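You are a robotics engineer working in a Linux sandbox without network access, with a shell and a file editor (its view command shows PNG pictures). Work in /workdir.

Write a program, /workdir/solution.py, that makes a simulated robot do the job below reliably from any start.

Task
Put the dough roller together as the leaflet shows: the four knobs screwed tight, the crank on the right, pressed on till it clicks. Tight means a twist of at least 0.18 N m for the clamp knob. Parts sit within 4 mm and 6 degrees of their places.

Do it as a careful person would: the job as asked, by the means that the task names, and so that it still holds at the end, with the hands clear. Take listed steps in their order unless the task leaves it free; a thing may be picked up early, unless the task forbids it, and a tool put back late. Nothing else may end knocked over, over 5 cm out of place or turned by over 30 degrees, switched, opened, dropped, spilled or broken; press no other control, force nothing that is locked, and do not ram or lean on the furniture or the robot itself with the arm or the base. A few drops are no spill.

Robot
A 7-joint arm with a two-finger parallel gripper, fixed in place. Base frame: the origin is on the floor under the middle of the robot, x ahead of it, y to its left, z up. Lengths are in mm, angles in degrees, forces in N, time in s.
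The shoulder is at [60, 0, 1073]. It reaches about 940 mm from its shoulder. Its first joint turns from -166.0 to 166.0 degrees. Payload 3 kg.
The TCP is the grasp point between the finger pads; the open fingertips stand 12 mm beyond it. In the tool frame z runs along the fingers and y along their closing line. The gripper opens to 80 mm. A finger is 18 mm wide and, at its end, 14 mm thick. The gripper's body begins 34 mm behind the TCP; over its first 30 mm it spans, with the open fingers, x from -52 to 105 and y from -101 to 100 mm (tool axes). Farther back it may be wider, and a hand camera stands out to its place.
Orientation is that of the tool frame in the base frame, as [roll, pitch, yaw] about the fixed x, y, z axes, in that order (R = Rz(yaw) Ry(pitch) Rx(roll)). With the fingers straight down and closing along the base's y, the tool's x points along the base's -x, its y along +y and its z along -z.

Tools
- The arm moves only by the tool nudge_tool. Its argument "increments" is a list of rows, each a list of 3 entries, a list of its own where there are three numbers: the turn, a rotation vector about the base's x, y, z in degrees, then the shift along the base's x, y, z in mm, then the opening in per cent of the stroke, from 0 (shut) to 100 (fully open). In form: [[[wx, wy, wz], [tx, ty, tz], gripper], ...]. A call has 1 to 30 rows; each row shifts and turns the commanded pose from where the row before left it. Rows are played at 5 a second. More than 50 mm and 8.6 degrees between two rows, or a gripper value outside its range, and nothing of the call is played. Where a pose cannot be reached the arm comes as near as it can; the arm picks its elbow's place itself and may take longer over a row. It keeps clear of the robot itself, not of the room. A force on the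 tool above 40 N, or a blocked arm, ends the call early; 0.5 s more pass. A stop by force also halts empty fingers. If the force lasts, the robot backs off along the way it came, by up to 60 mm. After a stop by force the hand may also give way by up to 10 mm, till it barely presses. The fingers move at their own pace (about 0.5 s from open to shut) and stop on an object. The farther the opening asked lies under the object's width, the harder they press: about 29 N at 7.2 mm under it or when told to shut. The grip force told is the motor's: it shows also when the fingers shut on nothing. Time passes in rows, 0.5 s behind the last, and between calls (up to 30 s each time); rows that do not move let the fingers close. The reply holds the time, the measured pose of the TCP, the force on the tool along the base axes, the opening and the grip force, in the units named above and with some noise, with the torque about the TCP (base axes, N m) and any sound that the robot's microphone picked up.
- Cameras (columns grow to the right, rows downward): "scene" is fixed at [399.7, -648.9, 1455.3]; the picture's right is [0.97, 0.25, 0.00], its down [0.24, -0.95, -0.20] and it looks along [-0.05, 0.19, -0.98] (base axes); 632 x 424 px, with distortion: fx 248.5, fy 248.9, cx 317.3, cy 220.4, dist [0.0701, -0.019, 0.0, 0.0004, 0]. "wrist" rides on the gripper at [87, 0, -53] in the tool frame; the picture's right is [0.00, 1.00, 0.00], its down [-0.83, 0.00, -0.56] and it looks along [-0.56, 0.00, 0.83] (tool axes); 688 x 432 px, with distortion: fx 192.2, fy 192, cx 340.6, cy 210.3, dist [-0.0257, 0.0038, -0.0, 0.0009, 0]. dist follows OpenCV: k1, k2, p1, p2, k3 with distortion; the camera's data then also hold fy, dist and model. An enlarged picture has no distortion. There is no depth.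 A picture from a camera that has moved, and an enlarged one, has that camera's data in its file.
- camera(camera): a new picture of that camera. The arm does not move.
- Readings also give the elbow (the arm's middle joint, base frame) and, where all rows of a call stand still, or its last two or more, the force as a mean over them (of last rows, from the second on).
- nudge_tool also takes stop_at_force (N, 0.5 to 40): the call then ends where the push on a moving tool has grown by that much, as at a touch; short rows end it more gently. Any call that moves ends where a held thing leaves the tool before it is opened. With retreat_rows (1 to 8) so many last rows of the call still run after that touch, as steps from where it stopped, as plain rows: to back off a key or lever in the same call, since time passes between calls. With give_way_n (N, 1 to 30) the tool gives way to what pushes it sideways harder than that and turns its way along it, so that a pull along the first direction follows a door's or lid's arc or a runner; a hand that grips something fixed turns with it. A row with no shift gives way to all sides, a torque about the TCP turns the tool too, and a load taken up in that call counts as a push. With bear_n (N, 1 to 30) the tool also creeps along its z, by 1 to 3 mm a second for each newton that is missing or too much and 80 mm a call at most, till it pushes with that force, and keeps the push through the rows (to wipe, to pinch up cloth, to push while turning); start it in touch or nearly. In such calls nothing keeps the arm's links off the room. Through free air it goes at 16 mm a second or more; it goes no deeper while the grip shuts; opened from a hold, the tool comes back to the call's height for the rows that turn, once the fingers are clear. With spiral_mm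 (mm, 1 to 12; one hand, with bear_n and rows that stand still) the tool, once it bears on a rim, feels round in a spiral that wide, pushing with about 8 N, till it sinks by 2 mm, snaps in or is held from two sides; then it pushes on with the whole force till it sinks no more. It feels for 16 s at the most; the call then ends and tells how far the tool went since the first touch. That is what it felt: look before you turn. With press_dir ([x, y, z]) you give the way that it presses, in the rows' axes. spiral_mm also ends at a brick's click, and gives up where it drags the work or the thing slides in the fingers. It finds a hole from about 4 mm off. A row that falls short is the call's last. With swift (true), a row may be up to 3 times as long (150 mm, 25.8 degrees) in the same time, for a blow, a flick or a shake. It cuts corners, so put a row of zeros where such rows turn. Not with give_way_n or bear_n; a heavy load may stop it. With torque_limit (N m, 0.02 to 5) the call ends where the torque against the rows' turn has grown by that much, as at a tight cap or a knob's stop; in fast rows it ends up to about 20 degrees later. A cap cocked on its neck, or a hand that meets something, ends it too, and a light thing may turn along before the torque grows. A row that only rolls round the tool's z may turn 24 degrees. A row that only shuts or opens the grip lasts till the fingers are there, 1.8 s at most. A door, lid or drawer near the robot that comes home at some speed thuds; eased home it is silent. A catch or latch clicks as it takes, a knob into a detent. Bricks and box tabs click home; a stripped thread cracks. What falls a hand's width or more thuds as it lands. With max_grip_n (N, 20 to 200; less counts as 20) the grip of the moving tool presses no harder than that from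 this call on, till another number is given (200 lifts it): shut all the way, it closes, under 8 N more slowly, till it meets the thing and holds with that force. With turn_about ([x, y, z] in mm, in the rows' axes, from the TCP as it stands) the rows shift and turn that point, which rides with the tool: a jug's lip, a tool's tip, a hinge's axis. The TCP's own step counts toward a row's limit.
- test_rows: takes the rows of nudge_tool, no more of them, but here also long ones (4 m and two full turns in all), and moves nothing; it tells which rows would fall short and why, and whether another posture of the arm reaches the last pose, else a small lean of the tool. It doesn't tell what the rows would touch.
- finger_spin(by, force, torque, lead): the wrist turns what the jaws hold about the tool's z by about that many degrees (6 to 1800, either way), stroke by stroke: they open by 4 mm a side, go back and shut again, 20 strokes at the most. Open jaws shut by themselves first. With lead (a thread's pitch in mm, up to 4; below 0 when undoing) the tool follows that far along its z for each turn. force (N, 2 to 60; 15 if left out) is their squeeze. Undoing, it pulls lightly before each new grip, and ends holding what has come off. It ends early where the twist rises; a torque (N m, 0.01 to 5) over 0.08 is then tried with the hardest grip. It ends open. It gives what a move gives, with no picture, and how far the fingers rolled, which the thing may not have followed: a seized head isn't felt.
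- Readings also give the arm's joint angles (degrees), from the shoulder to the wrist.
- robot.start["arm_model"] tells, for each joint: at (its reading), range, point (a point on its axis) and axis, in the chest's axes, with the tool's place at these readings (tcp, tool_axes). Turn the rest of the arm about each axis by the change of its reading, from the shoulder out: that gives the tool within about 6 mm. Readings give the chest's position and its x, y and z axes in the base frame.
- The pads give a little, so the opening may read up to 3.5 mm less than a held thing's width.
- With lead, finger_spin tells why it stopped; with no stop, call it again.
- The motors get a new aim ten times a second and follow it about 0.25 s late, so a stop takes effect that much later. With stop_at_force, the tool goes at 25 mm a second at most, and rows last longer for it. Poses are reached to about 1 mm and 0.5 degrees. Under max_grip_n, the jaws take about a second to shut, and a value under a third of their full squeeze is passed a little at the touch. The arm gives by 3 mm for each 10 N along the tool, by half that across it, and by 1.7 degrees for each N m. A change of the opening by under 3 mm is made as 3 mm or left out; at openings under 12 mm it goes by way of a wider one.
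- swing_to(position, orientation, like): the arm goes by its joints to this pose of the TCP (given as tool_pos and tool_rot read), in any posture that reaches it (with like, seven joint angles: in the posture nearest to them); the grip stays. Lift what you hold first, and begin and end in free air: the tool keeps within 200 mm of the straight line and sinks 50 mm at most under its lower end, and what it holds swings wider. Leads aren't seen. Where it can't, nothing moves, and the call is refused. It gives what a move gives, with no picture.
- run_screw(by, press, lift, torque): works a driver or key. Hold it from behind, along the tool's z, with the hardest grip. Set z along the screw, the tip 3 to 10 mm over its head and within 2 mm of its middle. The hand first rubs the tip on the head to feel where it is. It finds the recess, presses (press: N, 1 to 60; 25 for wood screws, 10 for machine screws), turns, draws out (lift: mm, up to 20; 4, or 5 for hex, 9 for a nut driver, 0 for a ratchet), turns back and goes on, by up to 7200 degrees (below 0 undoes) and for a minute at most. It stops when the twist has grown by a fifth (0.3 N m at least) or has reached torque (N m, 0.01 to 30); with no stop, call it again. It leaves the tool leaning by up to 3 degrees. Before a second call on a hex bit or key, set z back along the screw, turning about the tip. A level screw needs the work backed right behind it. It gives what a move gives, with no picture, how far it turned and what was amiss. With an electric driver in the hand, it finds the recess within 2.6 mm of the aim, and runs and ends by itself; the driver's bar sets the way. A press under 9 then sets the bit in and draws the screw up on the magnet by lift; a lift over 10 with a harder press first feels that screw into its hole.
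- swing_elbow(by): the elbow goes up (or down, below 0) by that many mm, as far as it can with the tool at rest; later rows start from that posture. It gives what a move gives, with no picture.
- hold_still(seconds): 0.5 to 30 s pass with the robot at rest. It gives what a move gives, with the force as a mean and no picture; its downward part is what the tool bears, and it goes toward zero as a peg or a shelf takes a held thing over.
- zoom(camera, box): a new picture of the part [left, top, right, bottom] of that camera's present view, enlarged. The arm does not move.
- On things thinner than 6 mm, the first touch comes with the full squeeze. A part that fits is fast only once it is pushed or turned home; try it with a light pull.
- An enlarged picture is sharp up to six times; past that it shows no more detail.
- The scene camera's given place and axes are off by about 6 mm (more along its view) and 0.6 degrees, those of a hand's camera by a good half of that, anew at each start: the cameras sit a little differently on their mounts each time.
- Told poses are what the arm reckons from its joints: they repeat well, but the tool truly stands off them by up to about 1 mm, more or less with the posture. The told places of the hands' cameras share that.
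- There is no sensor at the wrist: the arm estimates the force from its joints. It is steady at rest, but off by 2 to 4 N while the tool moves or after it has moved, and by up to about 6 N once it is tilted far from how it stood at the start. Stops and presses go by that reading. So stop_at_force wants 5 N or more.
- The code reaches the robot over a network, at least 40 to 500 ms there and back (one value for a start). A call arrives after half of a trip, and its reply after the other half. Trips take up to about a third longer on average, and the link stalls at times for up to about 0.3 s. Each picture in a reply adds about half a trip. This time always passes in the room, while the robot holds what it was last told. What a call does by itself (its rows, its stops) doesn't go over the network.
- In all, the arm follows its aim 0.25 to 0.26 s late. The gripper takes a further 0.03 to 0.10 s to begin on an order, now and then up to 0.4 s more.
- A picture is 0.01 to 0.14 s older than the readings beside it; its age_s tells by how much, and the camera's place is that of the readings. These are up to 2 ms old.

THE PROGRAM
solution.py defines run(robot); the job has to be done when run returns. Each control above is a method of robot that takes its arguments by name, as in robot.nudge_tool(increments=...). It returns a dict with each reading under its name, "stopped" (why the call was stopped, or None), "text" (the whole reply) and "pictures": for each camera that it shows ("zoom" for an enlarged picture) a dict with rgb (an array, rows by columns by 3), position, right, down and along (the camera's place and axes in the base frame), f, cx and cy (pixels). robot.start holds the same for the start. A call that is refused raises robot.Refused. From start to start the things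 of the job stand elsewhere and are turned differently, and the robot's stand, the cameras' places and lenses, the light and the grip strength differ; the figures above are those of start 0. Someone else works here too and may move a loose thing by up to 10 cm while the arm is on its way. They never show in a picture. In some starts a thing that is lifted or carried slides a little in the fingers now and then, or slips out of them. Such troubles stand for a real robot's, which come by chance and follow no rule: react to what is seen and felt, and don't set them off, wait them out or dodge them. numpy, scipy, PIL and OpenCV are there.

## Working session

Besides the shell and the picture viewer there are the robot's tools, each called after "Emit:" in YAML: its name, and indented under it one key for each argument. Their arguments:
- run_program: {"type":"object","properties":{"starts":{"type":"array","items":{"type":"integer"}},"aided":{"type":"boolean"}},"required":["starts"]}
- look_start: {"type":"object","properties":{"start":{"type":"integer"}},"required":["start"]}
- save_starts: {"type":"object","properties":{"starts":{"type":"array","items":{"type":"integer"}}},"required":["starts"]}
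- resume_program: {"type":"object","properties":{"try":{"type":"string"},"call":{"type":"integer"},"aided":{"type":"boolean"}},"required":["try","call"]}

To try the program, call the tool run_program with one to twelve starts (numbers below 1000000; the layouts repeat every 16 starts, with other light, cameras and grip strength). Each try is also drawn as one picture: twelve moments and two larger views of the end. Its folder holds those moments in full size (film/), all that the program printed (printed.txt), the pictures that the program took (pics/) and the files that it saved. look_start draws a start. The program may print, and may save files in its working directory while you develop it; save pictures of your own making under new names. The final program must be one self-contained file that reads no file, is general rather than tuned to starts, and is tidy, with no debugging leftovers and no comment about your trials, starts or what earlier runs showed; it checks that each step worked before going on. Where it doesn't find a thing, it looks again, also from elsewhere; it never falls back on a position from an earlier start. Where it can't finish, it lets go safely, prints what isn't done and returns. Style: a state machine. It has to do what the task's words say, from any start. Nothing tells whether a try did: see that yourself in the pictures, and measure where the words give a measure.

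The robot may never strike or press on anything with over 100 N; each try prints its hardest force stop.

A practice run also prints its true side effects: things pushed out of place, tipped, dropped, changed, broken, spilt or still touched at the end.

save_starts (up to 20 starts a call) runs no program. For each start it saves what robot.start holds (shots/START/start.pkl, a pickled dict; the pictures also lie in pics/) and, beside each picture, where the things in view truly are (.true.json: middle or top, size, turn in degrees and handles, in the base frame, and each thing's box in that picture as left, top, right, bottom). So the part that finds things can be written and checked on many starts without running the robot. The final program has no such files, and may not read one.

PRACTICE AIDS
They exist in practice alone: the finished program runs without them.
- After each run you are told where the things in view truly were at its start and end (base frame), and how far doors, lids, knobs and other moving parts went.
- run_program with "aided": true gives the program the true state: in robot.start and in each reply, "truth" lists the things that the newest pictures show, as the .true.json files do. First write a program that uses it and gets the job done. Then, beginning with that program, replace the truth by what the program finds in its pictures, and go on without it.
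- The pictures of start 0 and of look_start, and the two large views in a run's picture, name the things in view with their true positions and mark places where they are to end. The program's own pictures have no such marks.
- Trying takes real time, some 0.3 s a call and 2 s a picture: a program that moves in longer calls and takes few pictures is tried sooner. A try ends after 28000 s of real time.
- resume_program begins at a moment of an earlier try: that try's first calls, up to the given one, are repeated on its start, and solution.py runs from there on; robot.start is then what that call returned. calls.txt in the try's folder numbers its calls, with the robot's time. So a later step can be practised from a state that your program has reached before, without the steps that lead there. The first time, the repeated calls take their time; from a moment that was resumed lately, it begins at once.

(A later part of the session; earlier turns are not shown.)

```bash
cd /workdir && cat src/e_arm.py src/f_scene.py
```

```text
# --------------------------------------------------------------------------
# The arm
# --------------------------------------------------------------------------

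UPPER_ARM, FOREARM = np.array([82.5, 0, 316]), np.array([-82.5, 0, 384])
WRIST_TO_TCP = np.array([-88.0, 0, 207])
STROKE = 80.0
STILL = (np.zeros(3), np.zeros(3))      # a row that doesn't move


def pointing_down(yaw, tilt=0.0):
    """Tool axes with the camera looking towards yaw; tilt lifts the camera and draws the fingers back."""
    return turn(Z, yaw) @ np.diag([-1.0, 1, -1]) @ turn(Y, tilt)


class Arm:
    def __init__(self, robot):
        self.robot = robot
        model = robot.start["arm_model"]
        self.shoulder = np.add(robot.start["chest position"], model["point"][0])
        self.limits = np.array(model["range"])
        self.lens, self.correction = robot.start["pictures"]["wrist"], np.eye(4)
        self.wait(0.5)
        self.aim, self.opening = self.tool, self.width
        self.mount = inv(self.tool) @ camera_pose(self.whole_picture("wrist"))

    def take(self, reply):
        self.reply = reply
        self.tool = pose(reply["tool_pos"], Rotation.from_euler("xyz", reply["tool_rot"], degrees=True).as_matrix())
        self.joints, self.width = np.array(reply["joint angles"]), reply["gripper_width"]
        return not reply["stopped"]

    def azimuth(self, p):
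        return heading(p - self.shoulder)

    def links(self, q):
        """The wrist's middle and the tool's pose at these joint angles."""
        R = turn(Z, q[0]) @ turn(Y, q[1]) @ turn(Z, q[2])
        elbow = self.shoulder + R @ UPPER_ARM
        R = R @ turn(Y, q[3])
        wrist = elbow + R @ FOREARM
        R = R @ turn(Z, q[4]) @ turn(Y, q[5])
        return wrist, pose(wrist + R @ WRIST_TO_TCP, R @ turn(Z, q[6]))

    def posture(self, T, near=None):
        """Easy joint angles for a tool pose and how awkward they are, or (None, inf) if out of reach."""
        q7 = np.radians(np.tile(np.arange(self.limits[6, 0] + 6, self.limits[6, 1] - 5, 4.0), 2))
        branch = np.repeat([1, -1], len(q7) // 2)
        c, s, z6 = np.cos(q7)[:, None], np.sin(q7)[:, None], T[:3, 2]
        x6, y6 = c * T[:3, 0] - s * T[:3, 1], s * T[:3, 0] + c * T[:3, 1]
        d = T[:3, 3] - WRIST_TO_TCP[2] * z6 - WRIST_TO_TCP[0] * x6 - self.shoulder
        a, b = np.linalg.norm(UPPER_ARM), np.linalg.norm(FOREARM)
        bend = ((d * d).sum(1) - a * a - b * b) / (2 * a * b)
        if bend.min() > 0.98:
            return None, np.inf
        q4 = np.arccos(np.clip(bend, -1, 1)) + np.radians(angle_between(UPPER_ARM, FOREARM))
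        c, s = np.cos(q4), np.sin(q4)
        vx = c * UPPER_ARM[0] - s * UPPER_ARM[2] + FOREARM[0]
        vz = s * UPPER_ARM[0] + c * UPPER_ARM[2] + FOREARM[2]
        dx, dz = (d * x6).sum(1), d @ z6
        lean = vz / np.hypot(dx, dz)
        q6 = np.arctan2(-dx, dz) + branch * np.arccos(np.clip(lean, -1, 1))
        z4 = np.cos(q6)[:, None] * z6 - np.sin(q6)[:, None] * x6
        x4 = (d - vz[:, None] * z4) / vx[:, None]
        y4 = np.cross(z4, x4)
        q5 = np.arctan2(-(y6 * x4).sum(1), (y6 * y4).sum(1))
        z3 = c[:, None] * z4 - s[:, None] * x4
        ahead = np.where((z3[:, :2] * d[:, :2]).sum(1) >= 0, 1, -1)
        q1, q2 = np.arctan2(ahead * z3[:, 1], ahead * z3[:, 0]), ahead * np.arccos(np.clip(z3[:, 2], -1, 1))
        y2 = np.c_[-np.sin(q1), np.cos(q1), 0 * q1]
        q3 = np.arctan2((np.cross(y2, y4) * z3).sum(1), (y2 * y4).sum(1))
        q = np.degrees(np.c_[q1, q2, q3, q4, q5, (q6 + np.pi / 2) % (2 * np.pi) - np.pi / 2, q7])
        room = np.minimum(q - self.limits[:, 0], self.limits[:, 1] - q)
        room[:, 3] = np.minimum(room[:, 3], q[:, 3] - 33)
        cost = (np.clip(1 - room / 25, 0, None) ** 2).sum(1) * 3 + (q[:, 2] / 70) ** 2 + (q[:, 4] / 120) ** 2
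        cost[(bend > 0.98) | (np.abs(lean) > 1) | (room.min(1) < 5) | (y4[:, 2] ** 2 > 0.6)] = np.inf
        best = np.argmin(cost if near is None else cost + (((q - near) / 40) ** 2).sum(1))
        return (q[best], cost[best]) if np.isfinite(cost[best]) else (None, np.inf)

    def wait(self, seconds):
        self.take(self.robot.hold_still(seconds=seconds))

    def play(self, steps, **options):
        """Plays rows of (turn, shift); true if nothing stopped them."""
        stroke = float(np.clip(self.opening / STROKE * 100, 0, 100))
        rows = [[list(map(float, spin)), list(map(float, shift)), stroke] for spin, shift in steps]
        done = self.take(self.robot.nudge_tool(increments=rows, **options))
        start = self.aim
        for spin, shift in steps:
            self.aim = moved(self.aim, np.r_[shift, np.radians(spin)])
        way = self.aim[:3, 3] - start[:3, 3]
        if not done and "row's line" in self.reply["stopped"] and way.any():
            got = (self.tool[:3, 3] - start[:3, 3]) @ way / (way @ way)
            self.aim = moved(start, got * difference(self.aim, start))
        elif not done or options.keys() & {"give_way_n", "bear_n"}:
            self.aim = self.tool
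        return done

    def line(self, T, step=40.0, rest=1, **options):
        """Goes straight to T, by so many mm a row."""
        d = difference(T, self.aim)
        shift, spin = d[:3], np.degrees(d[3:])
        count = int(np.clip(np.ceil(max(np.linalg.norm(shift) / step, np.linalg.norm(spin) / 7)), 1, 30 - rest))
        return self.play([(spin / count, shift / count)] * count + [STILL] * rest, **options)

    def arc(self, point, axis, degrees):
        """Turns the tool about a line."""
        count = int(np.ceil(abs(degrees) / 7.5))
        way = [about(point, turn(axis, angle)) @ self.aim for angle in np.linspace(0, degrees, count + 1)]
        return self.play([(axis * degrees / count, (b - a)[:3, 3]) for a, b in zip(way, way[1:])] + [STILL])

    def relax(self, along=(1, 1, 1)):
        """Stops pushing, by aiming at where the tool is."""
        self.line(shifted(self.aim, (self.tool - self.aim)[:3, 3] * along))

    def glide(self, T, force, step=4.0):
        """Goes straight to T until a touch; after the first third it makes up for how far it has strayed sideways."""
        way = T[:3, 3] - self.aim[:3, 3]
        if np.linalg.norm(way) > 6:
            if not self.line(shifted(T, -0.65 * way), step, stop_at_force=force):
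                return False
            error = self.aim[:3, 3] - self.tool[:3, 3]
            log("  strayed", error, apart(self.aim, self.tool)[1])  # dbg
            T = shifted(T, np.clip(error - unit(way) * (error @ unit(way)), -1, 1))
        return self.line(T, step, stop_at_force=force)

    def swing(self, T, q):
        """Goes to T by the joints; where that is refused, along the same way in rows."""
        angles = Rotation.from_matrix(T[:3, :3]).as_euler("xyz", degrees=True)
        try:
            done = self.take(self.robot.swing_to(position=T[:3, 3].tolist(), orientation=angles.tolist(),
                                                 like=q.tolist()))
        except self.robot.Refused:
            log("swing refused")  # dbg
            way = [self.links(between)[1] for between in self.joint_path(self.joints, q, 25)[1:-1]]
            return all(self.line(between, rest=0) for between in [*way, T])
        self.aim = T if done else self.tool
        return done

    @staticmethod
    def joint_path(start, end, step):
        span = np.abs((end - start) * (2, 2, 2, 2, 1, 1, 0.7)).max()
        return np.linspace(start, end, int(span / step) + 2)

    def grip(self, opening):
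        self.opening = min(opening, STROKE)
        self.play([STILL] * 2)

    def spin(self, **order):
        done = self.take(self.robot.finger_spin(**order))
        self.aim, self.opening = self.tool, self.width
        return done

    def heard(self, *sounds):
        return any(sound in line for line in self.reply["text"].splitlines() if line.startswith("heard")
                   for sound in sounds)

    def whole_picture(self, camera):
        rows, columns = self.robot.start["pictures"][camera]["rgb"].shape[:2]
        return self.robot.zoom(camera=camera, box=[0, 0, columns, rows])["pictures"]["zoom"]

    def look(self, P=None, margin=12.0, held=()):
        """An enlarged picture from the hand's camera that takes in the points P."""
        size = np.array(self.lens["rgb"].shape[1::-1])
        lo, hi = 0 * size, size
        if P is not None:
            q = apply(inv(self.tool @ self.mount @ self.correction), P)
            depth = np.maximum(q[:, 2:], 20)
            uv = self.lens["f"] * q[:, :2] / depth
            uv *= 1 + self.lens["dist"][0] * np.minimum((uv ** 2).sum(1, keepdims=True) / self.lens["f"] ** 2, 4)
            uv += (self.lens["cx"], self.lens["cy"])
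            pad = margin * self.lens["f"] / depth
            lo, hi = np.clip((uv - pad).min(0), 0, size), np.clip((uv + pad).max(0), 0, size)
        half = size / 2 * np.clip(((hi - lo) / size).max(), 1 / 6, 1)
        centre = np.clip((lo + hi) / 2, half, size - half)
        box = np.clip(np.round(np.r_[centre - half, centre + half]), 0, np.r_[size, size])
        picture = self.robot.zoom(camera="wrist", box=box.astype(int).tolist())["pictures"]["zoom"]
        tool = camera_pose(picture) @ inv(self.mount)
        riders = [Thing(make_hand(round(self.width)), np.eye(4)), *held]
        return View(picture, self.correction, tool, [Thing(shape, tool @ T) for shape, T in riders])


# --------------------------------------------------------------------------
# What is known about the table
# --------------------------------------------------------------------------

Sighting = namedtuple("Sighting", "thing support")


def flat(mm, degrees, height=0.3):
    """The stiffness of something that stands flat on the table."""
    return stiffness_of((mm, mm, height, 0.002, 0.002, degrees))


def appraise(shape, starts, views, stiffness, others, reaches=(4, 3, 2, 1.2, 0.8, 0.8), least=0.4):
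    """The best of the fits from several starts."""
    poses = [fit(shape, T @ phase, views, stiffness, others, reaches) for T in starts for phase in shape.phases]
    return max((Sighting(Thing(shape, T), edge_support(shape, T, views, others, least)) for T in poses),
               key=lambda sighting: sighting.support.merit if sighting.support.views else -np.inf)


def with_twins(thing):
    return [thing.pose] + [thing.pose @ twin for twin in thing.shape.twins]


def sight_frame(view, levels, table=None, likeness=0.4):
    """What may be the frame in a view, the best first."""
    clues = Clues(view, np.mean(levels), table)
    found = [appraise(FRAME, [T], [view], flat(15, 5, 15), (), (8, 6, 5, 4, 3, 2, 1.5, 1))
             for blob in clues.blobs(RED, np.mean(levels), 4000) for _, T in clues.match(FRAME, blob, levels)
             if clues.likeness(FRAME, T)[0] > likeness]
    return sorted((s for s in found if s.support.views), key=lambda s: -s.support.share)


def table_colour(views, frame):
    P = apply(frame, [(x, y, 0) for x in range(-100, 101, 10) for y in (-110, -100, 100, 110)])
    spots = [sample(log_colour(view.rgb), view.project(P)[0][None])[0][view.shows(P, [Thing(FRAME, frame)])]
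             for view in views]
    return np.median(np.vstack(spots), axis=0)


def rough_calibration(views, frame, table):
    """The frame's pose and the camera's offset that explain where the views show the frame."""
    A, b, yaws = [np.c_[0 * np.eye(3), 0.1 * np.eye(3)], np.c_[0.05 * np.eye(3), 0 * np.eye(3)]], [0 * X] * 2, [0]
    for view in views:
        for thing, support in sight_frame(view, frame[2, 3] + np.array([-12, 0, 12]), table)[:1]:
            d = difference(thing.pose, frame)
            if support.share > 0.45 and np.linalg.norm(d[:3]) < 60 and abs(d[5]) < 0.2:
                A.append(np.c_[np.eye(3), -view.cam[:3, :3]])
                b.append(d[:3])
                yaws.append(d[5])
    solution = np.linalg.lstsq(np.vstack(A), np.concatenate(b), rcond=None)[0]
    return moved(frame, np.r_[solution[:3], 0, 0, np.median(yaws)]), pose(solution[3:])


class Scene:
    def __init__(self, frame, table):
        self.frame, self.table = frame, table
        self.fitted = []        # parts on the frame, in the frame's axes
        self.loose = []         # parts that lie about
        self.around = {}        # board, cradle and leaflet by their shapes

    @property
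    def level(self):
        return self.frame[2, 3]

    def machine(self):
        return [Thing(FRAME, self.frame)] + [Thing(shape, self.frame @ T) for shape, T in self.fitted]

    def everything(self, but=None):
        return [t for t in [*self.machine(), *self.loose, *self.around.values()] if t is not but]

    def standing(self, but=None):
        """The things that can hide a part."""
        return [t for t in self.everything(but) if t.shape not in (BOARD, CRADLE)]

    def free_seats(self, shape):
        taken = [T[:3, 3] for other, T in self.fitted if other is shape]
        return [seat for seat in JOINTS[shape].seats if all(np.linalg.norm(seat - p) > 20 for p in taken)]

    def missing(self, shape):
        return len(self.free_seats(shape)) - sum(t.shape is shape for t in self.loose)

    def forget(self, thing):
        self.loose = [t for t in self.loose if t is not thing]

    def near_frame(self, p):
        return np.linalg.norm(p[:2] - self.frame[:2, 3]) < 700

    def follow_frame(self, views, guesses=()):
        """Measures the frame anew, which may have slid; false if the views show that it is somewhere else."""
        def measure(T):
            others = [Thing(shape, T @ seat) for shape, seat in self.fitted] + self.loose
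            return appraise(FRAME, [T], views, flat(2, 0.7, 0.01), others, least=0.08)

        frame, support = max(map(measure, [self.frame, *guesses]), key=lambda sighting: sighting.support.share)
        log("  frame", support, difference(frame.pose, self.frame)[[0, 1, 5]] * (1, 1, 57.3), truly(frame))  # dbg
        if support.share > 0.5:
            self.frame = frame.pose
        return support.share > 0.5 or not support.views

    def find_large(self, shape, views):
        """Looks for the board or the leaflet."""
        others = self.standing(self.around.get(shape))
        guesses = []
        for view in views:
            clues = Clues(view, self.level, self.table, others)
            guesses += [(score * (view.project(T[:3, 3] + shape.lift * Z)[1] / view.f) ** 2, T)
                        for blob in clues.blobs(shape.colour, self.level + shape.lift, 12000 if shape is BOARD else 500)
                        for score, T in clues.match(shape, blob, [self.level])
                        if self.near_frame(T[:3, 3]) and not overlap(Thing(shape, T), others[0], 10)]
        starts = [T for _, T in sorted(guesses, key=lambda guess: -guess[0])[:6]]
        if starts:
            thing, support = appraise(shape, starts, views, flat(15, 6), others, (14, 12, 9, 6, 4, 3, 2, 1), 0.25)
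            thing, support = appraise(shape, with_twins(thing), views, flat(4, 2), others, least=0.25)
            log("  large", shape.name, thing.pose, support, truly(thing))  # dbg
            if support.share > 0.35:
                self.around[shape] = thing

    def note_cradle(self):
        """The cradle lies under the rollers."""
        poses = [t.pose for t in self.loose if t.shape in ROLLERS]
        if poses and CRADLE not in self.around:
            x, y, _ = np.mean([T[:3, 3] for T in poses], axis=0)
            self.around[CRADLE] = Thing(CRADLE, pose((x, y, self.level), turn(Z, heading(poses[0][:3, 0]))))

    def judge(self, shape, T, views, others):
        """Fits a loose part from a guess and from its look-alikes."""
        stiffness = stiffness_of((5, 5, 1.5, 3, 3, 8) if shape in ROLLERS else (5, 5, 4, 6, 6, 8))
        first = appraise(shape, [T], views, stiffness, others)
        if first.support.share < 0.3 or (shape is CRANK and first.support.share > 0.8):
            return first
        return appraise(shape, with_twins(first.thing), views, stiffness, others)

    def accept(self, sightings, clues):
        """Adds the sightings that the pictures bear out, the best first."""
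        added = []
        for thing, support in sorted(sightings, key=lambda s: -s.support.merit):
            looks = np.array([c.likeness(*thing) for c in clues])
            colour = looks[:, 0] @ looks[:, 1] / (looks[:, 1].sum() + 1e-6)
            sure = support.share + 0.3 * colour > (0.66 if support.views > 1 else 0.78)
            if (sure and self.missing(thing.shape) > 0 and lowest(thing) > self.level - 7
                    and not any(overlap(thing, other) for other in self.standing())):
                log("  seen", thing.shape.name, thing.pose, support, colour, truly(thing))  # dbg
                self.loose.append(thing)
                added.append(thing)
        for c in clues:
            c.erase(added)
        return added

    def review(self, views):
        """Measures the loose parts anew that the views show, drops those that are gone, looks for the missing."""
        shown = [t for t in self.loose if edge_support(*t, views, self.standing(t), 0.7).views]
        again = [self.judge(*t, views, self.standing(t)) for t in shown]
        for thing in shown:
            self.forget(thing)
        clues = [Clues(view, self.level, self.table, self.standing()) for view in views]
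        self.accept(again, clues)
        for group in ((TALL, TOP, KNOB), ROLLERS, (CRANK,)):
            for c in clues:
                while self.accept([s for shape in group if self.missing(shape) > 0
                                   for s in self.discover(shape, c, views)], clues):
                    pass
        self.note_cradle()
        if BOARD in self.around:
            board, support = appraise(BOARD, with_twins(self.around[BOARD]), views, flat(1.5, 0.7),
                                      self.standing(), least=0.05)
            if support.share > 0.45:
                self.around[BOARD] = board

    def discover(self, shape, clues, views):
        """Sightings of a shape wherever a view shows its colour."""
        height = self.level + 20
        return [self.judge(shape, T, views, self.standing())
                for blob in clues.blobs(shape.colour, height, 1200 if shape in ROLLERS else 70)
                if len(blob) < 0.3 * clues.maps[0].size and self.near_frame(clues.view.on_plane(blob.mean(0), height)[0])
                for _, T in clues.match(shape, blob, [self.level + 5])[:3]
                if np.all(np.array(clues.likeness(shape, T)) > (-0.3 if shape is TALL else 0.1, 0.4))]
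```

```bash
cd /workdir && cat src/g_plan.py src/h_pilot.py src/z_debug.py
```

```text
# --------------------------------------------------------------------------
# Planning: how to take a part, fit it or put it down, and where to look from
# --------------------------------------------------------------------------

MAX_LEAN = 62.0                     # of the fingers, from the vertical
LEAST_ROOM, AMPLE_ROOM = 1.5, 25.0
APPROACH = 65.0                     # the hand comes in straight over this distance
STANDOFF = 9.0                      # a part is lined up this far from where it enters
SIGHT = unit([-0.3, 0, 1])          # a line of sight that passes the fingers, in tool axes

Grasp = namedtuple("Grasp", "grip opening")
Insertion = namedtuple("Insertion", "seat depth")       # the part's pose in the frame; how far out it is let go


def cheapest(options, refine, tries):
    """The best of (cost, option) pairs as (cost, result); refine(option) gives a further cost and the result."""
    best = (np.inf, None)
    for cost, option in sorted(options, key=lambda pair: pair[0])[:tries]:
        if cost > best[0] - 0.3:
            break
        extra, result = refine(option)
        if cost + extra < best[0]:
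            best = (cost + extra, result)
    return best


def crowding(room):
    return np.inf if room < LEAST_ROOM else max(0, 5 - room) ** 2 / 6


def drawn_back(T, mm):
    return shifted(T, -mm * T[:3, 2])


def hand_at(T, opening):
    return Thing(make_hand(round(min(opening, STROKE)), True), T)


def share_seen(thing, eye, others):
    """How much of a thing's outline the other things leave in view."""
    E = thing.shape.outline(apply(inv(thing.pose), eye))
    hidden = np.zeros(len(E), bool)
    for shape, T in others:
        hidden |= shape.hides(apply(inv(T), eye), apply(inv(T) @ thing.pose, E[:, :3]), 0.0)
    return 1 - E[hidden, 6].sum() / E[:, 6].sum()


class Planner:
    def __init__(self, arm, scene):
        self.arm, self.scene = arm, scene

    def effort(self, T):
        """How awkward a tool pose is for the arm."""
        lean = angle_between(T[:3, 2], -Z)
        return np.inf if lean > MAX_LEAN else (lean / 35) ** 2 + (T[2, 1] / 0.4) ** 2 + self.arm.posture(T)[1]

    def room(self, things, far, but=None):
        """How far things are from the table and all that is on it, or far if that is less."""
        others = self.scene.everything(but)
        for thing in things:
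            far = gap(thing, others, min(far, lowest(thing) - self.scene.level))
        return far

    def way_in(self, T, opening, but=None):
        """The room that the open hand has at T and on its way there."""
        return self.room([hand_at(drawn_back(T, mm), opening) for mm in (0, 18, 40, APPROACH)], 6.0, but)

    def grasp(self, thing, use, failed=()):
        """The best way to take a loose part; use(held, width) tells what it costs to go on from there."""
        floor = max(self.scene.level, lowest(thing))

        def refine(grip):
            T, held = thing.pose @ grip.tool, Thing(thing.shape, inv(grip.tool))
            ways = []
            for opening in sorted({min(grip.width + spare, STROKE) for spare in (20, 12, 7)}, reverse=True):
                hand = hand_at(T, opening)
                room = gap(hand, [thing], min(6.0, lowest(hand) - floor + 1))
                if room > LEAST_ROOM:
                    room = min(room, self.way_in(T, opening, thing) - 0.5)
                ways.append((crowding(room), opening))
                if room > 4:
                    break
            cost, opening = min(ways, key=lambda way: way[0])
            if np.isfinite(cost):
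                fingers = Thing(make_hand(round(grip.width)), np.eye(4))
                cost += 3 * (1 - share_seen(held, self.arm.mount[:3, 3], [fingers])) ** 2 + use(held, grip.width)[0]
            return cost, Grasp(grip, opening)

        options = []
        for grip in grips_of(thing.shape):
            T = thing.pose @ grip.tool
            if T[2, 2] < -0.4 and lowest(hand_at(T, grip.width + 7)) > floor + LEAST_ROOM:
                again = sum(np.all(np.less(apart(T, other), (10, 25))) for other in failed)
                options.append((grip.cost + self.effort(T) + 2 * again, grip))
        return cheapest([pair for pair in options if np.isfinite(pair[0])], refine, 500)

    def tool_for(self, seat, held, out):
        """The tool's pose that holds a part so many mm out of its seat."""
        return self.scene.frame @ shifted(seat, out * JOINTS[held.shape].way) @ inv(held.pose)

    def insertion(self, held, width, present=None):
        """The best way to bring a held part to a free seat, or to keep to a present one."""
        arm, joint = self.arm, JOINTS[held.shape]

        def refine(seat):
            last = seat @ pose(R=turn(Z, -joint.twist))
            first = arm.posture(self.tool_for(seat, held, joint.mouth + STANDOFF))[0]
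            q, cost = arm.posture(self.tool_for(last, held, joint.stop), first)
            if first is None or q is None or np.abs(q - first).max() > 90:
                return np.inf, None
            best = (np.inf, None)
            for early in np.arange(0, joint.early + 1, 3):
                if early / 15 < best[0]:
                    room = self.way_in(self.tool_for(last, held, joint.stop + early), width + 8)
                    if room > LEAST_ROOM:
                        room = self.room([hand_at(self.tool_for(seat @ pose(R=turn(Z, -angle)), held, joint.mouth), width)
                                          for angle in range(0, joint.twist + 1, 20)], room)
                    best = min(best, (early / 15 + crowding(room), Insertion(seat, joint.stop + early)),
                               key=lambda pair: pair[0])
            return best[0] + cost * bool(joint.twist), best[1]

        options = []
        for seat in (pose(p, R) for p in self.scene.free_seats(held.shape) for R in joint.turns):
            T = self.tool_for(seat, held, joint.stop)
            if T[2, 2] < -0.4:
                topples = 2 * max(0, seat[2, 0]) if held.shape is CRANK else 0
                change = 0 if present is None else sum(apart(seat, present)) / 15
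                options.append((self.effort(T) + topples + change, seat))
        return cheapest([pair for pair in options if np.isfinite(pair[0])], refine, 12)

    def free_spots(self, size):
        """Places on the board, or on the table between the things, with so much room all round."""
        scene, spots = self.scene, []
        ground = [scene.machine()[0], *scene.around.values()]
        hull = cv2.convexHull(np.float32([c[:2] for thing in ground for c in corners(thing)]))
        P = scene.frame[:3, 3] + np.mgrid[-440:441:20, -440:441:20, 0:1].reshape(3, -1).T
        P = P[[cv2.pointPolygonTest(hull, (p[0], p[1]), True) > size for p in P.tolist()]]

        def clear(P, things):
            return np.all([shape.distance(apply(inv(T), P + 8 * Z)) > size for shape, T in things], axis=0)

        spots += list(P[clear(P, scene.everything())])
        if BOARD in scene.around:
            P = apply(scene.around[BOARD].pose, np.mgrid[-105 + size:60 - size:15, -125 + size:125 - size:15,
                                                         BOARD_H:BOARD_H + 1].reshape(3, -1).T)
            spots += list(P[clear(P, scene.standing())])
        return spots

    def attitudes(self, held):
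        """The tilts of the tool at which a held part can be let go on a level place, with their costs."""
        found = []
        for rank, (axis, angle, slack) in enumerate(STANDS[held.shape]):
            off, tilt = min((abs(angle_between(pointing_down(0, tilt) @ held.pose[:3, :3] @ axis, Z) - angle)
                             + abs(tilt) / 50, tilt) for tilt in np.arange(-55, 56, 2.5))
            if off < slack:
                found.append((2 * rank + off / slack + (tilt / 45) ** 2, tilt))
        return found

    def easing(self, held, width):
        """The cost of putting a held part down, wherever that may be."""
        return min(self.attitudes(held), default=(np.inf, None))

    def resting(self, held, width):
        """The tool's pose that puts a held part down where it is easy to take again."""
        def refine(T):
            return crowding(self.way_in(T, width + 8)), T

        spots = self.free_spots(held.shape.radius + 12)
        spots.sort(key=lambda p: abs(np.linalg.norm((p - self.arm.shoulder)[:2]) - 520))
        options = []
        for (cost, tilt), spot, yaw in itertools.product(self.attitudes(held), spots[:40:4], range(0, 360, 45)):
            T = pose(R=pointing_down(self.arm.azimuth(spot) + yaw, tilt))
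            part = Thing(held.shape, T @ held.pose)
            T[:3, 3] = spot - (*middle(part)[:2], lowest(part))
            options.append((cost + self.effort(T), T))
        return cheapest([pair for pair in options if np.isfinite(pair[0])], refine, 150)

    def view_pose(self, target, yaw, tilt, distance):
        """A tool pose from which the camera sees the target; yaw counts from the way out from the robot."""
        R = pointing_down(self.arm.azimuth(target) + yaw, tilt)
        return pose(target - R @ (SIGHT * distance + self.arm.mount[:3, 3]), R)

    def vantages(self, thing, distance, riders, avoid=()):
        """Two tool poses with a free view of a thing from different sides; riders(T) is the hand with its load."""
        target, places = middle(thing), []
        others = [t for t in self.scene.standing() if np.linalg.norm(middle(t) - target) > 8]
        for yaw, tilt in itertools.product(range(-135, 181, 45), (-15, 5, 25)):
            for farther in (0, 50, 100):
                T = self.view_pose(target, yaw, tilt, distance + farther)
                q, cost = self.arm.posture(T)
                if q is not None and self.room(riders(T, q), AMPLE_ROOM) >= AMPLE_ROOM:
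                    cost += farther / 60 + 8 * (1 - share_seen(thing, (T @ self.arm.mount)[:3, 3], others))
                    cost += sum(np.all(np.less(apart(T, other), (60, 15))) for other in avoid)
                    places.append((cost, T, q, T[:3, :3] @ SIGHT))
                    break

        def pair_cost(pair):
            (a, _, qa, first), (b, _, qb, second) = pair
            travel = np.abs(qa - self.arm.joints).max() + np.abs(qb - qa).max()
            return a + b + travel / 150 + (max(0, 45 - angle_between(first, second)) / 10) ** 2

        return [place[1] for place in min(itertools.permutations(places, 2), key=pair_cost, default=places)]


# --------------------------------------------------------------------------
# Moving about the table
# --------------------------------------------------------------------------

class Setback(Exception):
    """A step didn't work."""


class Pilot:
    """Moves the hand and its load without touching anything, and looks at things."""

    def __init__(self, arm, scene):
        self.arm, self.scene, self.plan = arm, scene, Planner(arm, scene)
        self.held, self.width = None, 0.0       # the load in the tool's axes, and how wide it is where it is held
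        self.lost = None                        # where a part that has gone astray was last known to be
        self.visited = []                       # vantages taken for the present part

    def load(self):
        return [self.held] if self.held else []

    def riders(self, T, q=None):
        """What moves with the tool, if that stands at T and the joints at q."""
        things = [hand_at(T, self.arm.width)] + [Thing(shape, T @ inside) for shape, inside in self.load()]
        return things if q is None else things + [Thing(WRIST, pose(self.arm.links(q)[0]))]

    def holding(self):
        return self.arm.width > max(self.width - 6, self.width / 6)

    def check_load(self):
        if self.held and not self.holding():
            self.lost, self.held = self.riders(self.arm.tool)[1], None
            raise Setback(f"the {self.lost.shape.name} has slipped out of the fingers")

    def ensure(self, done):
        """To be called on each move through free air."""
        self.check_load()
        if not done:
            raise Setback(f"a move was stopped: {self.arm.reply['stopped']}")

    def route(self, T):
        """The lowest swing to T that is free: its start and end, raised as needed, and the joints at its end."""
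        arm, routes = self.arm, []
        goal = arm.posture(T)[0]
        for rise in (0, 40, 80, 130, 190, 260, 340) if goal is not None else ():
            height = min(arm.tool[2, 3], T[2, 3]) + rise
            start, end = (shifted(U, max(0, height - U[2, 3]) * Z) for U in (arm.tool, T))
            first = arm.posture(start, arm.joints)[0] if height > arm.tool[2, 3] else arm.joints
            last = arm.posture(end, goal)[0]
            if first is not None and last is not None:
                room = AMPLE_ROOM
                for q in arm.joint_path(first, last, 5):
                    room = self.plan.room(self.riders(arm.links(q)[1], q), room)
                routes.append((room, start, end, last))
                if room >= AMPLE_ROOM:
                    break
        room, *route = max(routes, key=lambda r: r[0], default=(0,))
        if room < 8:
            raise Setback("there is no free way")
        return route

    def travel(self, T):
        arm = self.arm
        if np.any(np.greater(apart(T, arm.tool), (30, 6))):
            start, end, q = self.route(T)
            log("  route up", start[2, 3] - arm.tool[2, 3], "down", end[2, 3] - T[2, 3], "to", T)  # dbg
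            if start[2, 3] > arm.tool[2, 3] + 1:
                self.ensure(arm.line(start, step=25.0, rest=0))
            self.ensure(arm.swing(end, q))
        self.ensure(arm.line(T, step=25.0))

    def back_off(self, far=APPROACH):
        """Draws the hand out of a tight place by the freest way."""
        T = self.arm.tool
        way = max((-T[:3, 2], Z, unit(Z - T[:3, 2])), key=lambda way: round(
            self.plan.room([thing for mm in (8, 16, 28, 45) for thing in self.riders(shifted(T, mm * way))], 3.0)))
        self.ensure(self.arm.line(shifted(T, far * way), step=10.0, rest=0))

    def get_clear(self):
        if self.plan.room(self.riders(self.arm.tool), AMPLE_ROOM) < AMPLE_ROOM:
            self.back_off()

    def look(self, thing, margin):
        return self.arm.look(corners(thing), margin, self.load())

    def look_round(self, thing, distance, margin):
        """Two views of a thing from different sides."""
        views = []
        for T in self.plan.vantages(thing, distance, self.riders, self.visited):
            self.travel(T)
            self.visited.append(T)
            views.append(self.look(thing, margin))
        if not views:
            raise Setback(f"there is no view of the {thing.shape.name}")
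        return views

    def station(self, aside, tilt):
        """Goes high above the table, so many mm to the side of the frame; gives the line that it overlooks."""
        arm, ahead = self.arm, self.scene.frame[:3, 3] - self.arm.shoulder
        radius = np.linalg.norm(ahead[:2])
        yaw = heading(ahead) + np.degrees(aside / radius)
        R, out = pointing_down(yaw, tilt), turn(Z, yaw) @ X
        under = np.r_[arm.shoulder[:2], self.scene.level] + radius * out
        self.travel(pose(under + 30 * out + 390 * Z - R @ arm.mount[:3, 3], R))
        return under + np.outer((-200, 360), out)

    def overview(self, asides):
        """Views of the whole table, from the nearer end to the other."""
        if np.cross(self.scene.frame[:3, 3] - self.arm.shoulder, self.arm.tool[:3, 3] - self.arm.shoulder)[2] > 0:
            asides = asides[::-1]
        return [self.arm.look(self.station(aside, 10), 0, self.load()) for aside in asides]

    def circle_frame(self):
        """Views of the frame from all round."""
        frame, views = self.scene.machine()[0], []
        for yaw, tilt in ((90, 15), (90, -20), (0, -25), (-90, -20), (-90, 15)):
            T = self.plan.view_pose(frame.pose[:3, 3] + 50 * Z, yaw, tilt, 280)
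            q = self.arm.posture(T)[0]
            if q is not None and self.plan.room(self.riders(T, q), AMPLE_ROOM) > 10:
                self.travel(T)
                views.append(self.look(frame, 30))
        return views

    def watch_frame(self, views):
        """Keeps track of the frame; if it has been moved, finds it again and calls that a setback."""
        scene = self.scene
        if not scene.follow_frame(views):
            for view in views: shot("moved", view, scene.machine())  # dbg
            views = self.overview((-70, 70))
            guesses = [frame.pose for view in views for frame, _ in sight_frame(view, [scene.level], scene.table, 0.1)
                       if apart(frame.pose, scene.frame)[1] < 60]
            scene.follow_frame(views, [shifted(T, (scene.level - T[2, 3]) * Z) for T in guesses])
            for view in views: shot("refind", view, scene.machine())  # dbg
            raise Setback("the frame isn't where it was")

    def measure_load(self, view):
        """Finds how the part sits in the fingers; it may have slid or turned between them."""
        shape, tool = self.held.shape, view.tool
        (x, y, z), tcp, T = tool[:3, :3].T, tool[:3, 3], tool @ self.held.pose
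        wobble = 4 if shape is CRANK else 0.8
        stiffness = stiffness_of((3, 0.5, 3, wobble, 7, wobble), tool[:3, :3], tcp - T[:3, 3])
        view.cover, others = view.cover[:1], self.scene.standing()
        slid = [shifted(about(tcp, turn(y, angle)) @ T, slide) for angle in (0, -7, 7, -15, 15)
                for slide in (0 * z, 5 * z, -4 * x, 4 * x)]
        same, other = (appraise(shape, starts, [view], stiffness, others, least=0.15) for starts in (slid[:1], slid))
        thing, support = other if other.support.share > same.support.share + 0.04 else same
        log("  in hand", same.support, other.support, "moved", difference(inv(tool) @ thing.pose, self.held.pose) * np.repeat((1, 57.3), 3), "w", self.arm.width, truly(thing))  # dbg
        view.cover.append(thing)
        if support.share < 0.25:
            shot("hand", view, [thing])  # dbg
            raise Setback(f"the {shape.name} isn't seen in the fingers")
        phase = heading(thing.pose[:3, :3].T @ T[:3, 0]) if shape is KNOB else 0
        self.held = Thing(shape, inv(tool) @ thing.pose @ pose(R=turn(Z, phase)))

    def let_go(self):
        self.arm.grip(self.width + 8)
        part, self.held = self.riders(self.arm.tool)[1], None
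        return part


def log(*items):  # dbg
    def text(x):  # dbg
        if isinstance(x, Support): return "s%.2f/m%.0f/n%d" % x  # dbg
        if isinstance(x, np.ndarray) and x.shape == (4, 4): return "[%.1f %.1f %.1f | %.1f %.1f %.1f]" % (*x[:3, 3], *Rotation.from_matrix(x[:3, :3]).as_euler("xyz", degrees=True))  # dbg
        if isinstance(x, (np.ndarray, list, tuple)): return "(" + " ".join(map(text, x)) + ")"  # dbg
        return "%.2f" % x if isinstance(x, (float, np.floating)) else str(x)  # dbg
    LOG.append(" ".join(map(text, items)))  # dbg
    if ECHO: print(LOG[-1], file=ECHO[0], flush=True)  # dbg
LOG, ECHO = [], []  # dbg
def cpu():  # dbg
    import time  # dbg
    return "cpu %.0f wall %.0f" % (time.process_time() - T0[0], time.time() - T0[1])  # dbg
import time; T0 = (time.process_time(), time.time())  # dbg
TRUTH, SHOTS = [[]], [0]  # dbg
NAMES = {"frame": "roller frame", "tall block": "tall bearing block", "top block": "top bearing block", "knob": "clamp knob", "board": "parts board"}  # dbg
def truly(thing):  # dbg
    c = apply(thing.pose, {"frame": (0, 0, 72), "drive roller": (9, 0, 0), "crank": (27, 0, 36), "board": (0, 0, 11), "leaflet": (0, 82, 133)}.get(thing.shape.name, (0, 0, 0)))  # dbg
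    L = [c - x["centre"] for x in TRUTH[0] if x["name"] == NAMES.get(thing.shape.name, thing.shape.name)]  # dbg
    return "err(%.1f %.1f %.1f)" % tuple(min(L, key=np.linalg.norm)) if L else ""  # dbg
def shot(tag, view, things):  # dbg
    if not ECHO: return  # dbg
    im = view.rgb[..., ::-1].copy()  # dbg
    for t in things:  # dbg
        if t.shape is CRADLE: continue  # dbg
        for uv in Edges(view, *t, [o for o in things if o is not t and o.shape not in (BOARD, CRADLE)]).uv if not any(t is c for c in view.cover) else view.project(apply(t.pose, t.shape.outline(apply(inv(t.pose), view.eye))[:, :3]))[0]:  # dbg
            cv2.circle(im, tuple(np.round(np.clip(uv, -99, 999) * 16).astype(int)), 12, (0, 255, 0), -1, cv2.LINE_AA, 4)  # dbg
    SHOTS[0] += 1; cv2.imwrite("s%03d_%s.jpg" % (SHOTS[0], tag), im); log("    shot", SHOTS[0], tag)  # dbg
QUICK = True  # dbg
def trace(trouble):  # dbg
    import traceback  # dbg
    if not isinstance(trouble, Setback): log("BUG", traceback.format_exc()); print(traceback.format_exc())  # dbg
CALLS = [0]  # dbg
def pack(x):  # dbg
    if isinstance(x, Thing): return ("THING", x.shape.name, x.pose)  # dbg
    if isinstance(x, Shape): return ("SHAPE", x.name)  # dbg
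    if isinstance(x, list): return [pack(y) for y in x]  # dbg
    if isinstance(x, dict): return {k.name: pack(v) for k, v in x.items()}  # dbg
    if isinstance(x, Insertion): return ("INS", *x)  # dbg
    if isinstance(x, Grasp): return ("GRASP", tuple(x.grip), x.opening)  # dbg
    return x  # dbg
def keep(job, state):  # dbg
    import pickle  # dbg
    if not ECHO or not job.scene: return  # dbg
    skip = ("arm", "scene", "pilot", "plan", "views", "robot", "reply", "lens")  # dbg
    d = {n: {k: pack(v) for k, v in vars(o).items() if k not in skip} for n, o in (("job", job), ("scene", job.scene), ("pilot", job.pilot), ("arm", job.arm))}  # dbg
    pickle.dump((CALLS[0], state.__name__, d), open("states.pkl", "ab")); log("    call", CALLS[0])  # dbg
def run(robot, plain=run):  # dbg
    class Tap:  # dbg
        start, Refused = robot.start, robot.Refused  # dbg
        def __getattr__(self, name):  # dbg
            def call(**kw):  # dbg
                CALLS[0] += 1; reply = getattr(robot, name)(**kw)  # dbg
                t = reply.get("truth")  # dbg
                if t and reply.get("pictures"): TRUTH[0] = t.get("things", t) if isinstance(t, dict) else t  # dbg
                for l in reply["text"].splitlines():  # dbg
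                    if l.startswith("heard"): log("  HEARD", l)  # dbg
                return reply  # dbg
            return call  # dbg
    ECHO.append(open("log.txt", "w"))  # dbg
    plain(Tap())  # dbg
    print(cpu())  # dbg
```

```bash
cd /workdir && cat dev/lg.sh; cat dev/ed.py; cat dev/m.py; cat dev/e9.py; for s in 19 25; do echo == $s; grep -n -E "STATE (insert|release|check|press|withdraw)|entered|down |examined|SETBACK|insertion|strayed|shot .*check" runs/026_start$s/log.txt | grep -v route | cut -c1-190 | sed -n 1,200p | tail -60; done
```

```text
#!/bin/bash
# lg.sh run pattern before after
grep -v "    shot\|  route\|    call\|strayed" /workdir/runs/$1/log.txt | grep -m${5:-1} -B$3 -A$4 -- "$2" | cut -c1-190
def sub(f,a,b,n=1):
    f='/workdir/src/'+f if '/' not in f else f
    s=open(f).read(); assert s.count(a)>=1,(f,a)
    if n==1: assert s.count(a)==1,(f,a,s.count(a))
    open(f,'w').write(s.replace(a,b))
def between(f,a,b,new):
    """replaces from the start of a up to the start of b"""
    f='/workdir/src/'+f; s=open(f).read(); i=s.index(a); j=s.index(b,i+1) if b else len(s)
    open(f,'w').write(s[:i]+new+s[j:])
import sys,cv2,numpy as np,glob
"""m.py cols width files..."""
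cols,w=int(sys.argv[1]),int(sys.argv[2])
ims=[cv2.imread(f) for f in sys.argv[3:]]
ims=[cv2.resize(i,(w,int(w*0.63)),interpolation=cv2.INTER_AREA) for i in ims]
for i,f in zip(ims,sys.argv[3:]): cv2.putText(i,f.split('/')[-1][:-4],(4,14),0,0.45,(255,255,0),1)
while len(ims)%cols: ims.append(0*ims[0])
cv2.imwrite('/workdir/pics/m.png',np.vstack([np.hstack(ims[i:i+cols]) for i in range(0,len(ims),cols)]))
import sys
sys.path.insert(0,'/workdir/dev')
from data import *
def boot(robot,k=21):
    st=dict(load(k)['start'])
    class R2:
        start=st
        def __getattr__(s,k): return getattr(robot,k)
    return Arm(R2())
def run(robot):
    arm=boot(robot); arm.opening=0; T0=arm.tool; z0=T0[2,3]-9
    def pull():
        s=arm.tool; arm.line(shifted(arm.aim,5*Z),step=1.0,stop_at_force=7); return bool(arm.reply['stopped'])
    def st(): return 'z%.1f xy%s F%.0f'%(arm.tool[2,3]-z0,(arm.tool-T0)[:2,3].round(1),arm.reply['contact_force'][2])
    for dx,dy,mode in [(0,0,'bear4'),(0,0,'turn4'),(1.2,0,'bear4'),(-1.2,0,'bear4'),(0,1.2,'bear4'),(0,-1.2,'bear4'),(2.2,0,'bear4'),(-2.2,0,'bear4'),(2.2,0,'give'),(-2.2,0,'give'),(0,2.2,'turn4'),(0,-2.2,'spiral'),(0,3.2,'spiral')]:
        T=shifted(T0,(dx,dy,0)); arm.line(T); t0=arm.reply['t']
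        arm.line(shifted(T,-7.5*Z),step=2.5); out=[st()]
        if mode=='bear4': arm.play([STILL]*8,bear_n=5)
        if mode=='give': arm.play([STILL]*10,bear_n=6,give_way_n=2)
        if mode=='turn4': arm.play([STILL]*4+[(-7*Z,0*Z)]*8+[STILL],bear_n=5)
        if mode=='spiral': arm.play([STILL]*5,bear_n=6,spiral_mm=3)
        out+=[st(),str(arm.reply['stopped'])[:60],'%.0fs'%(arm.reply['t']-t0)]; ok=pull(); out.append('CAUGHT' if ok else 'free')
        if ok:
            for k in range(6):
                arm.play([(20*Z,0.07*Z)]*3+[STILL]); 
                if not pull(): break
            out.append('undone after %d w%.1f'%(k+1,arm.width))
            arm.line(shifted(arm.tool,6*Z))
        print(dx,dy,mode,*out,flush=True)
== 19
217:  examined tall block s0.92/m239/n2 (-0.20 -0.54 0.02) 0.31 err(-0.3 0.0 -0.4)
218:    shot 30 check
219:    shot 31 check
235:  strayed (0.45 0.05 0.39) 0.32
243:  insertion 0.00 [0.0 0.0 116.5 | 0.0 0.0 180.0] 0
251:STATE insert 303.00 cpu 60 wall 469
253:  strayed (-0.22 -0.54 0.39) 0.32
254:  entered -8.24 (-2.50 3.20 -2.50) None
255:  down 0.16 of 0 (0.00 3.30 1.10) None
256:STATE release 308.00 cpu 60 wall 478
258:STATE check 312.30 cpu 60 wall 483
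263:  examined plain roller s0.75/m395/n2 (-1.99 0.40 -0.00) 0.23 err(-0.1 -0.4 -0.4)
264:    shot 37 check
265:    shot 38 check
284:  strayed (0.34 0.26 -0.00) 0.23
292:  insertion 0.01 [88.0 0.0 126.5 | 0.0 0.0 0.0] 0
302:STATE insert 355.10 cpu 65 wall 541
304:  strayed (0.33 0.61 -0.23) 0.27
305:  entered -7.42 (-0.20 0.00 0.50) None
306:  down 14.58 of 0 (-1.10 -0.90 0.60) stopped in row 4: the force on the tool changed by as much as was asked; the commanded pose now lies on the row's line, as far along as the tool got
307:STATE release 359.80 cpu 65 wall 550
309:STATE check 364.10 cpu 65 wall 556
314:  examined top block s0.92/m328/n2 (-0.54 -0.80 14.77) 0.79 err(-0.4 -0.1 0.3)
315:    shot 45 check
316:    shot 46 check
317:SETBACK the top block isn't home
318:STATE press 369.90 cpu 66 wall 562
321:STATE check 378.50 cpu 66 wall 571
326:  examined top block s0.92/m298/n2 (-0.64 -0.73 14.27) 0.84 err(-0.2 -0.3 -0.2)
327:    shot 47 check
328:    shot 48 check
329:SETBACK the top block isn't home
330:STATE press 384.30 cpu 66 wall 577
333:STATE check 392.80 cpu 66 wall 586
338:  examined top block s0.96/m353/n2 (-0.40 -0.76 14.41) 0.24 err(-0.0 -0.2 -0.0)
339:    shot 49 check
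340:    shot 50 check
341:SETBACK the top block isn't home
342:STATE press 398.70 cpu 67 wall 592
345:STATE check 407.60 cpu 67 wall 600
350:  examined top block s0.96/m343/n2 (-0.11 -0.76 14.44) 0.51 err(1.0 -0.3 -0.0)
351:    shot 51 check
352:    shot 52 check
353:SETBACK the top block sits badly
374:  strayed (-0.09 -0.04 -0.34) 0.36
382:  insertion 1.29 [-88.0 0.0 126.5 | 0.0 0.0 0.0] 18
390:STATE insert 449.70 cpu 74 wall 657
392:  strayed (0.05 0.22 0.11) 0.34
393:  entered -8.36 (-0.10 0.90 1.10) None
394:  down 17.34 of 18 (0.00 0.40 1.20) None
395:STATE release 454.10 cpu 74 wall 664
397:STATE check 458.30 cpu 74 wall 669
402:  examined top block s0.88/m231/n2 (-0.55 0.39 0.59) 0.26 err(0.2 -0.4 0.1)
403:    shot 58 check
404:    shot 59 check
413:SETBACK the top block isn't where it was seen
473:SETBACK the top block isn't where it was seen
547:SETBACK no top block is to be seen
617:SETBACK no top block is to be seen
687:SETBACK no top block is to be seen
== 25
181:  examined tall block s0.92/m250/n2 (-0.59 -0.10 0.52) 0.22 err(-0.2 1.0 -0.1)
182:    shot 25 check
183:    shot 26 check
199:  strayed (0.37 0.77 -0.34) 0.13
207:  insertion 0.00 [0.0 0.0 116.5 | 0.0 0.0 0.0] 0
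215:STATE insert 315.00 cpu 57 wall 491
217:  strayed (-0.16 0.13 0.02) 0.27
218:  entered -8.37 (-1.50 1.10 -3.60) None
219:  down 0.33 of 0 (1.00 0.80 0.80) None
220:STATE release 320.70 cpu 57 wall 499
222:STATE check 325.40 cpu 57 wall 505
227:  examined plain roller s0.83/m499/n2 (1.89 0.30 0.14) 0.11 err(0.3 -0.0 -0.5)
228:    shot 32 check
229:    shot 33 check
246:  strayed (0.93 0.12 -0.13) 0.18
254:  insertion 0.23 [88.0 0.0 126.5 | 0.0 0.0 0.0] 0
262:STATE insert 374.00 cpu 60 wall 565
264:  strayed (0.34 0.12 0.11) 0.06
265:  entered -7.66 (-0.30 -0.60 1.30) None
266:  down 14.24 of 0 (-2.20 -0.40 1.90) stopped in row 4: the force on the tool changed by as much as was asked; the commanded pose now lies on the row's line, as far along as the tool got
267:STATE release 379.50 cpu 60 wall 575
269:STATE check 384.30 cpu 60 wall 582
274:  examined top block s0.95/m338/n2 (0.23 -0.66 14.39) 0.20 err(-0.2 0.8 -0.2)
275:    shot 39 check
276:    shot 40 check
277:SETBACK the top block isn't home
278:STATE press 391.50 cpu 60 wall 590
281:STATE check 402.50 cpu 60 wall 600
286:  examined top block s0.94/m312/n2 (0.60 -0.74 14.46) 0.15 err(0.0 0.4 -0.2)
287:    shot 41 check
288:    shot 42 check
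289:SETBACK the top block isn't home
290:STATE press 409.90 cpu 61 wall 608
293:STATE check 420.00 cpu 61 wall 618
298:  examined top block s0.95/m315/n2 (0.47 -0.90 14.35) 0.22 err(0.0 0.2 -0.3)
299:    shot 43 check
300:    shot 44 check
301:SETBACK the top block isn't home
302:STATE press 427.40 cpu 62 wall 625
305:STATE check 437.20 cpu 62 wall 635
310:  examined top block s0.81/m245/n2 (-0.00 -0.67 14.01) 0.11 err(0.4 0.3 -0.6)
311:    shot 45 check
312:    shot 46 check
313:SETBACK the top block sits badly
332:  strayed (0.14 0.09 0.15) 0.35
340:  insertion 1.20 [-88.0 0.0 126.5 | 0.0 0.0 180.0] 18
348:STATE insert 492.70 cpu 68 wall 708
350:  strayed (-0.15 0.15 0.21) 0.36
351:  entered -7.86 (-0.70 0.50 0.70) None
352:  down 16.74 of 18 (-1.30 1.60 1.10) None
353:STATE release 497.80 cpu 68 wall 718
355:STATE check 502.70 cpu 68 wall 724
360:  examined top block s0.89/m234/n2 (-0.72 0.16 1.48) 0.63 err(-0.5 0.3 0.8)
361:    shot 52 check
362:    shot 53 check
371:SETBACK the top block isn't where it was seen
446:SETBACK no top block is to be seen
517:SETBACK no top block is to be seen
588:SETBACK no top block is to be seen
645:SETBACK the top block isn't where it was seen
```

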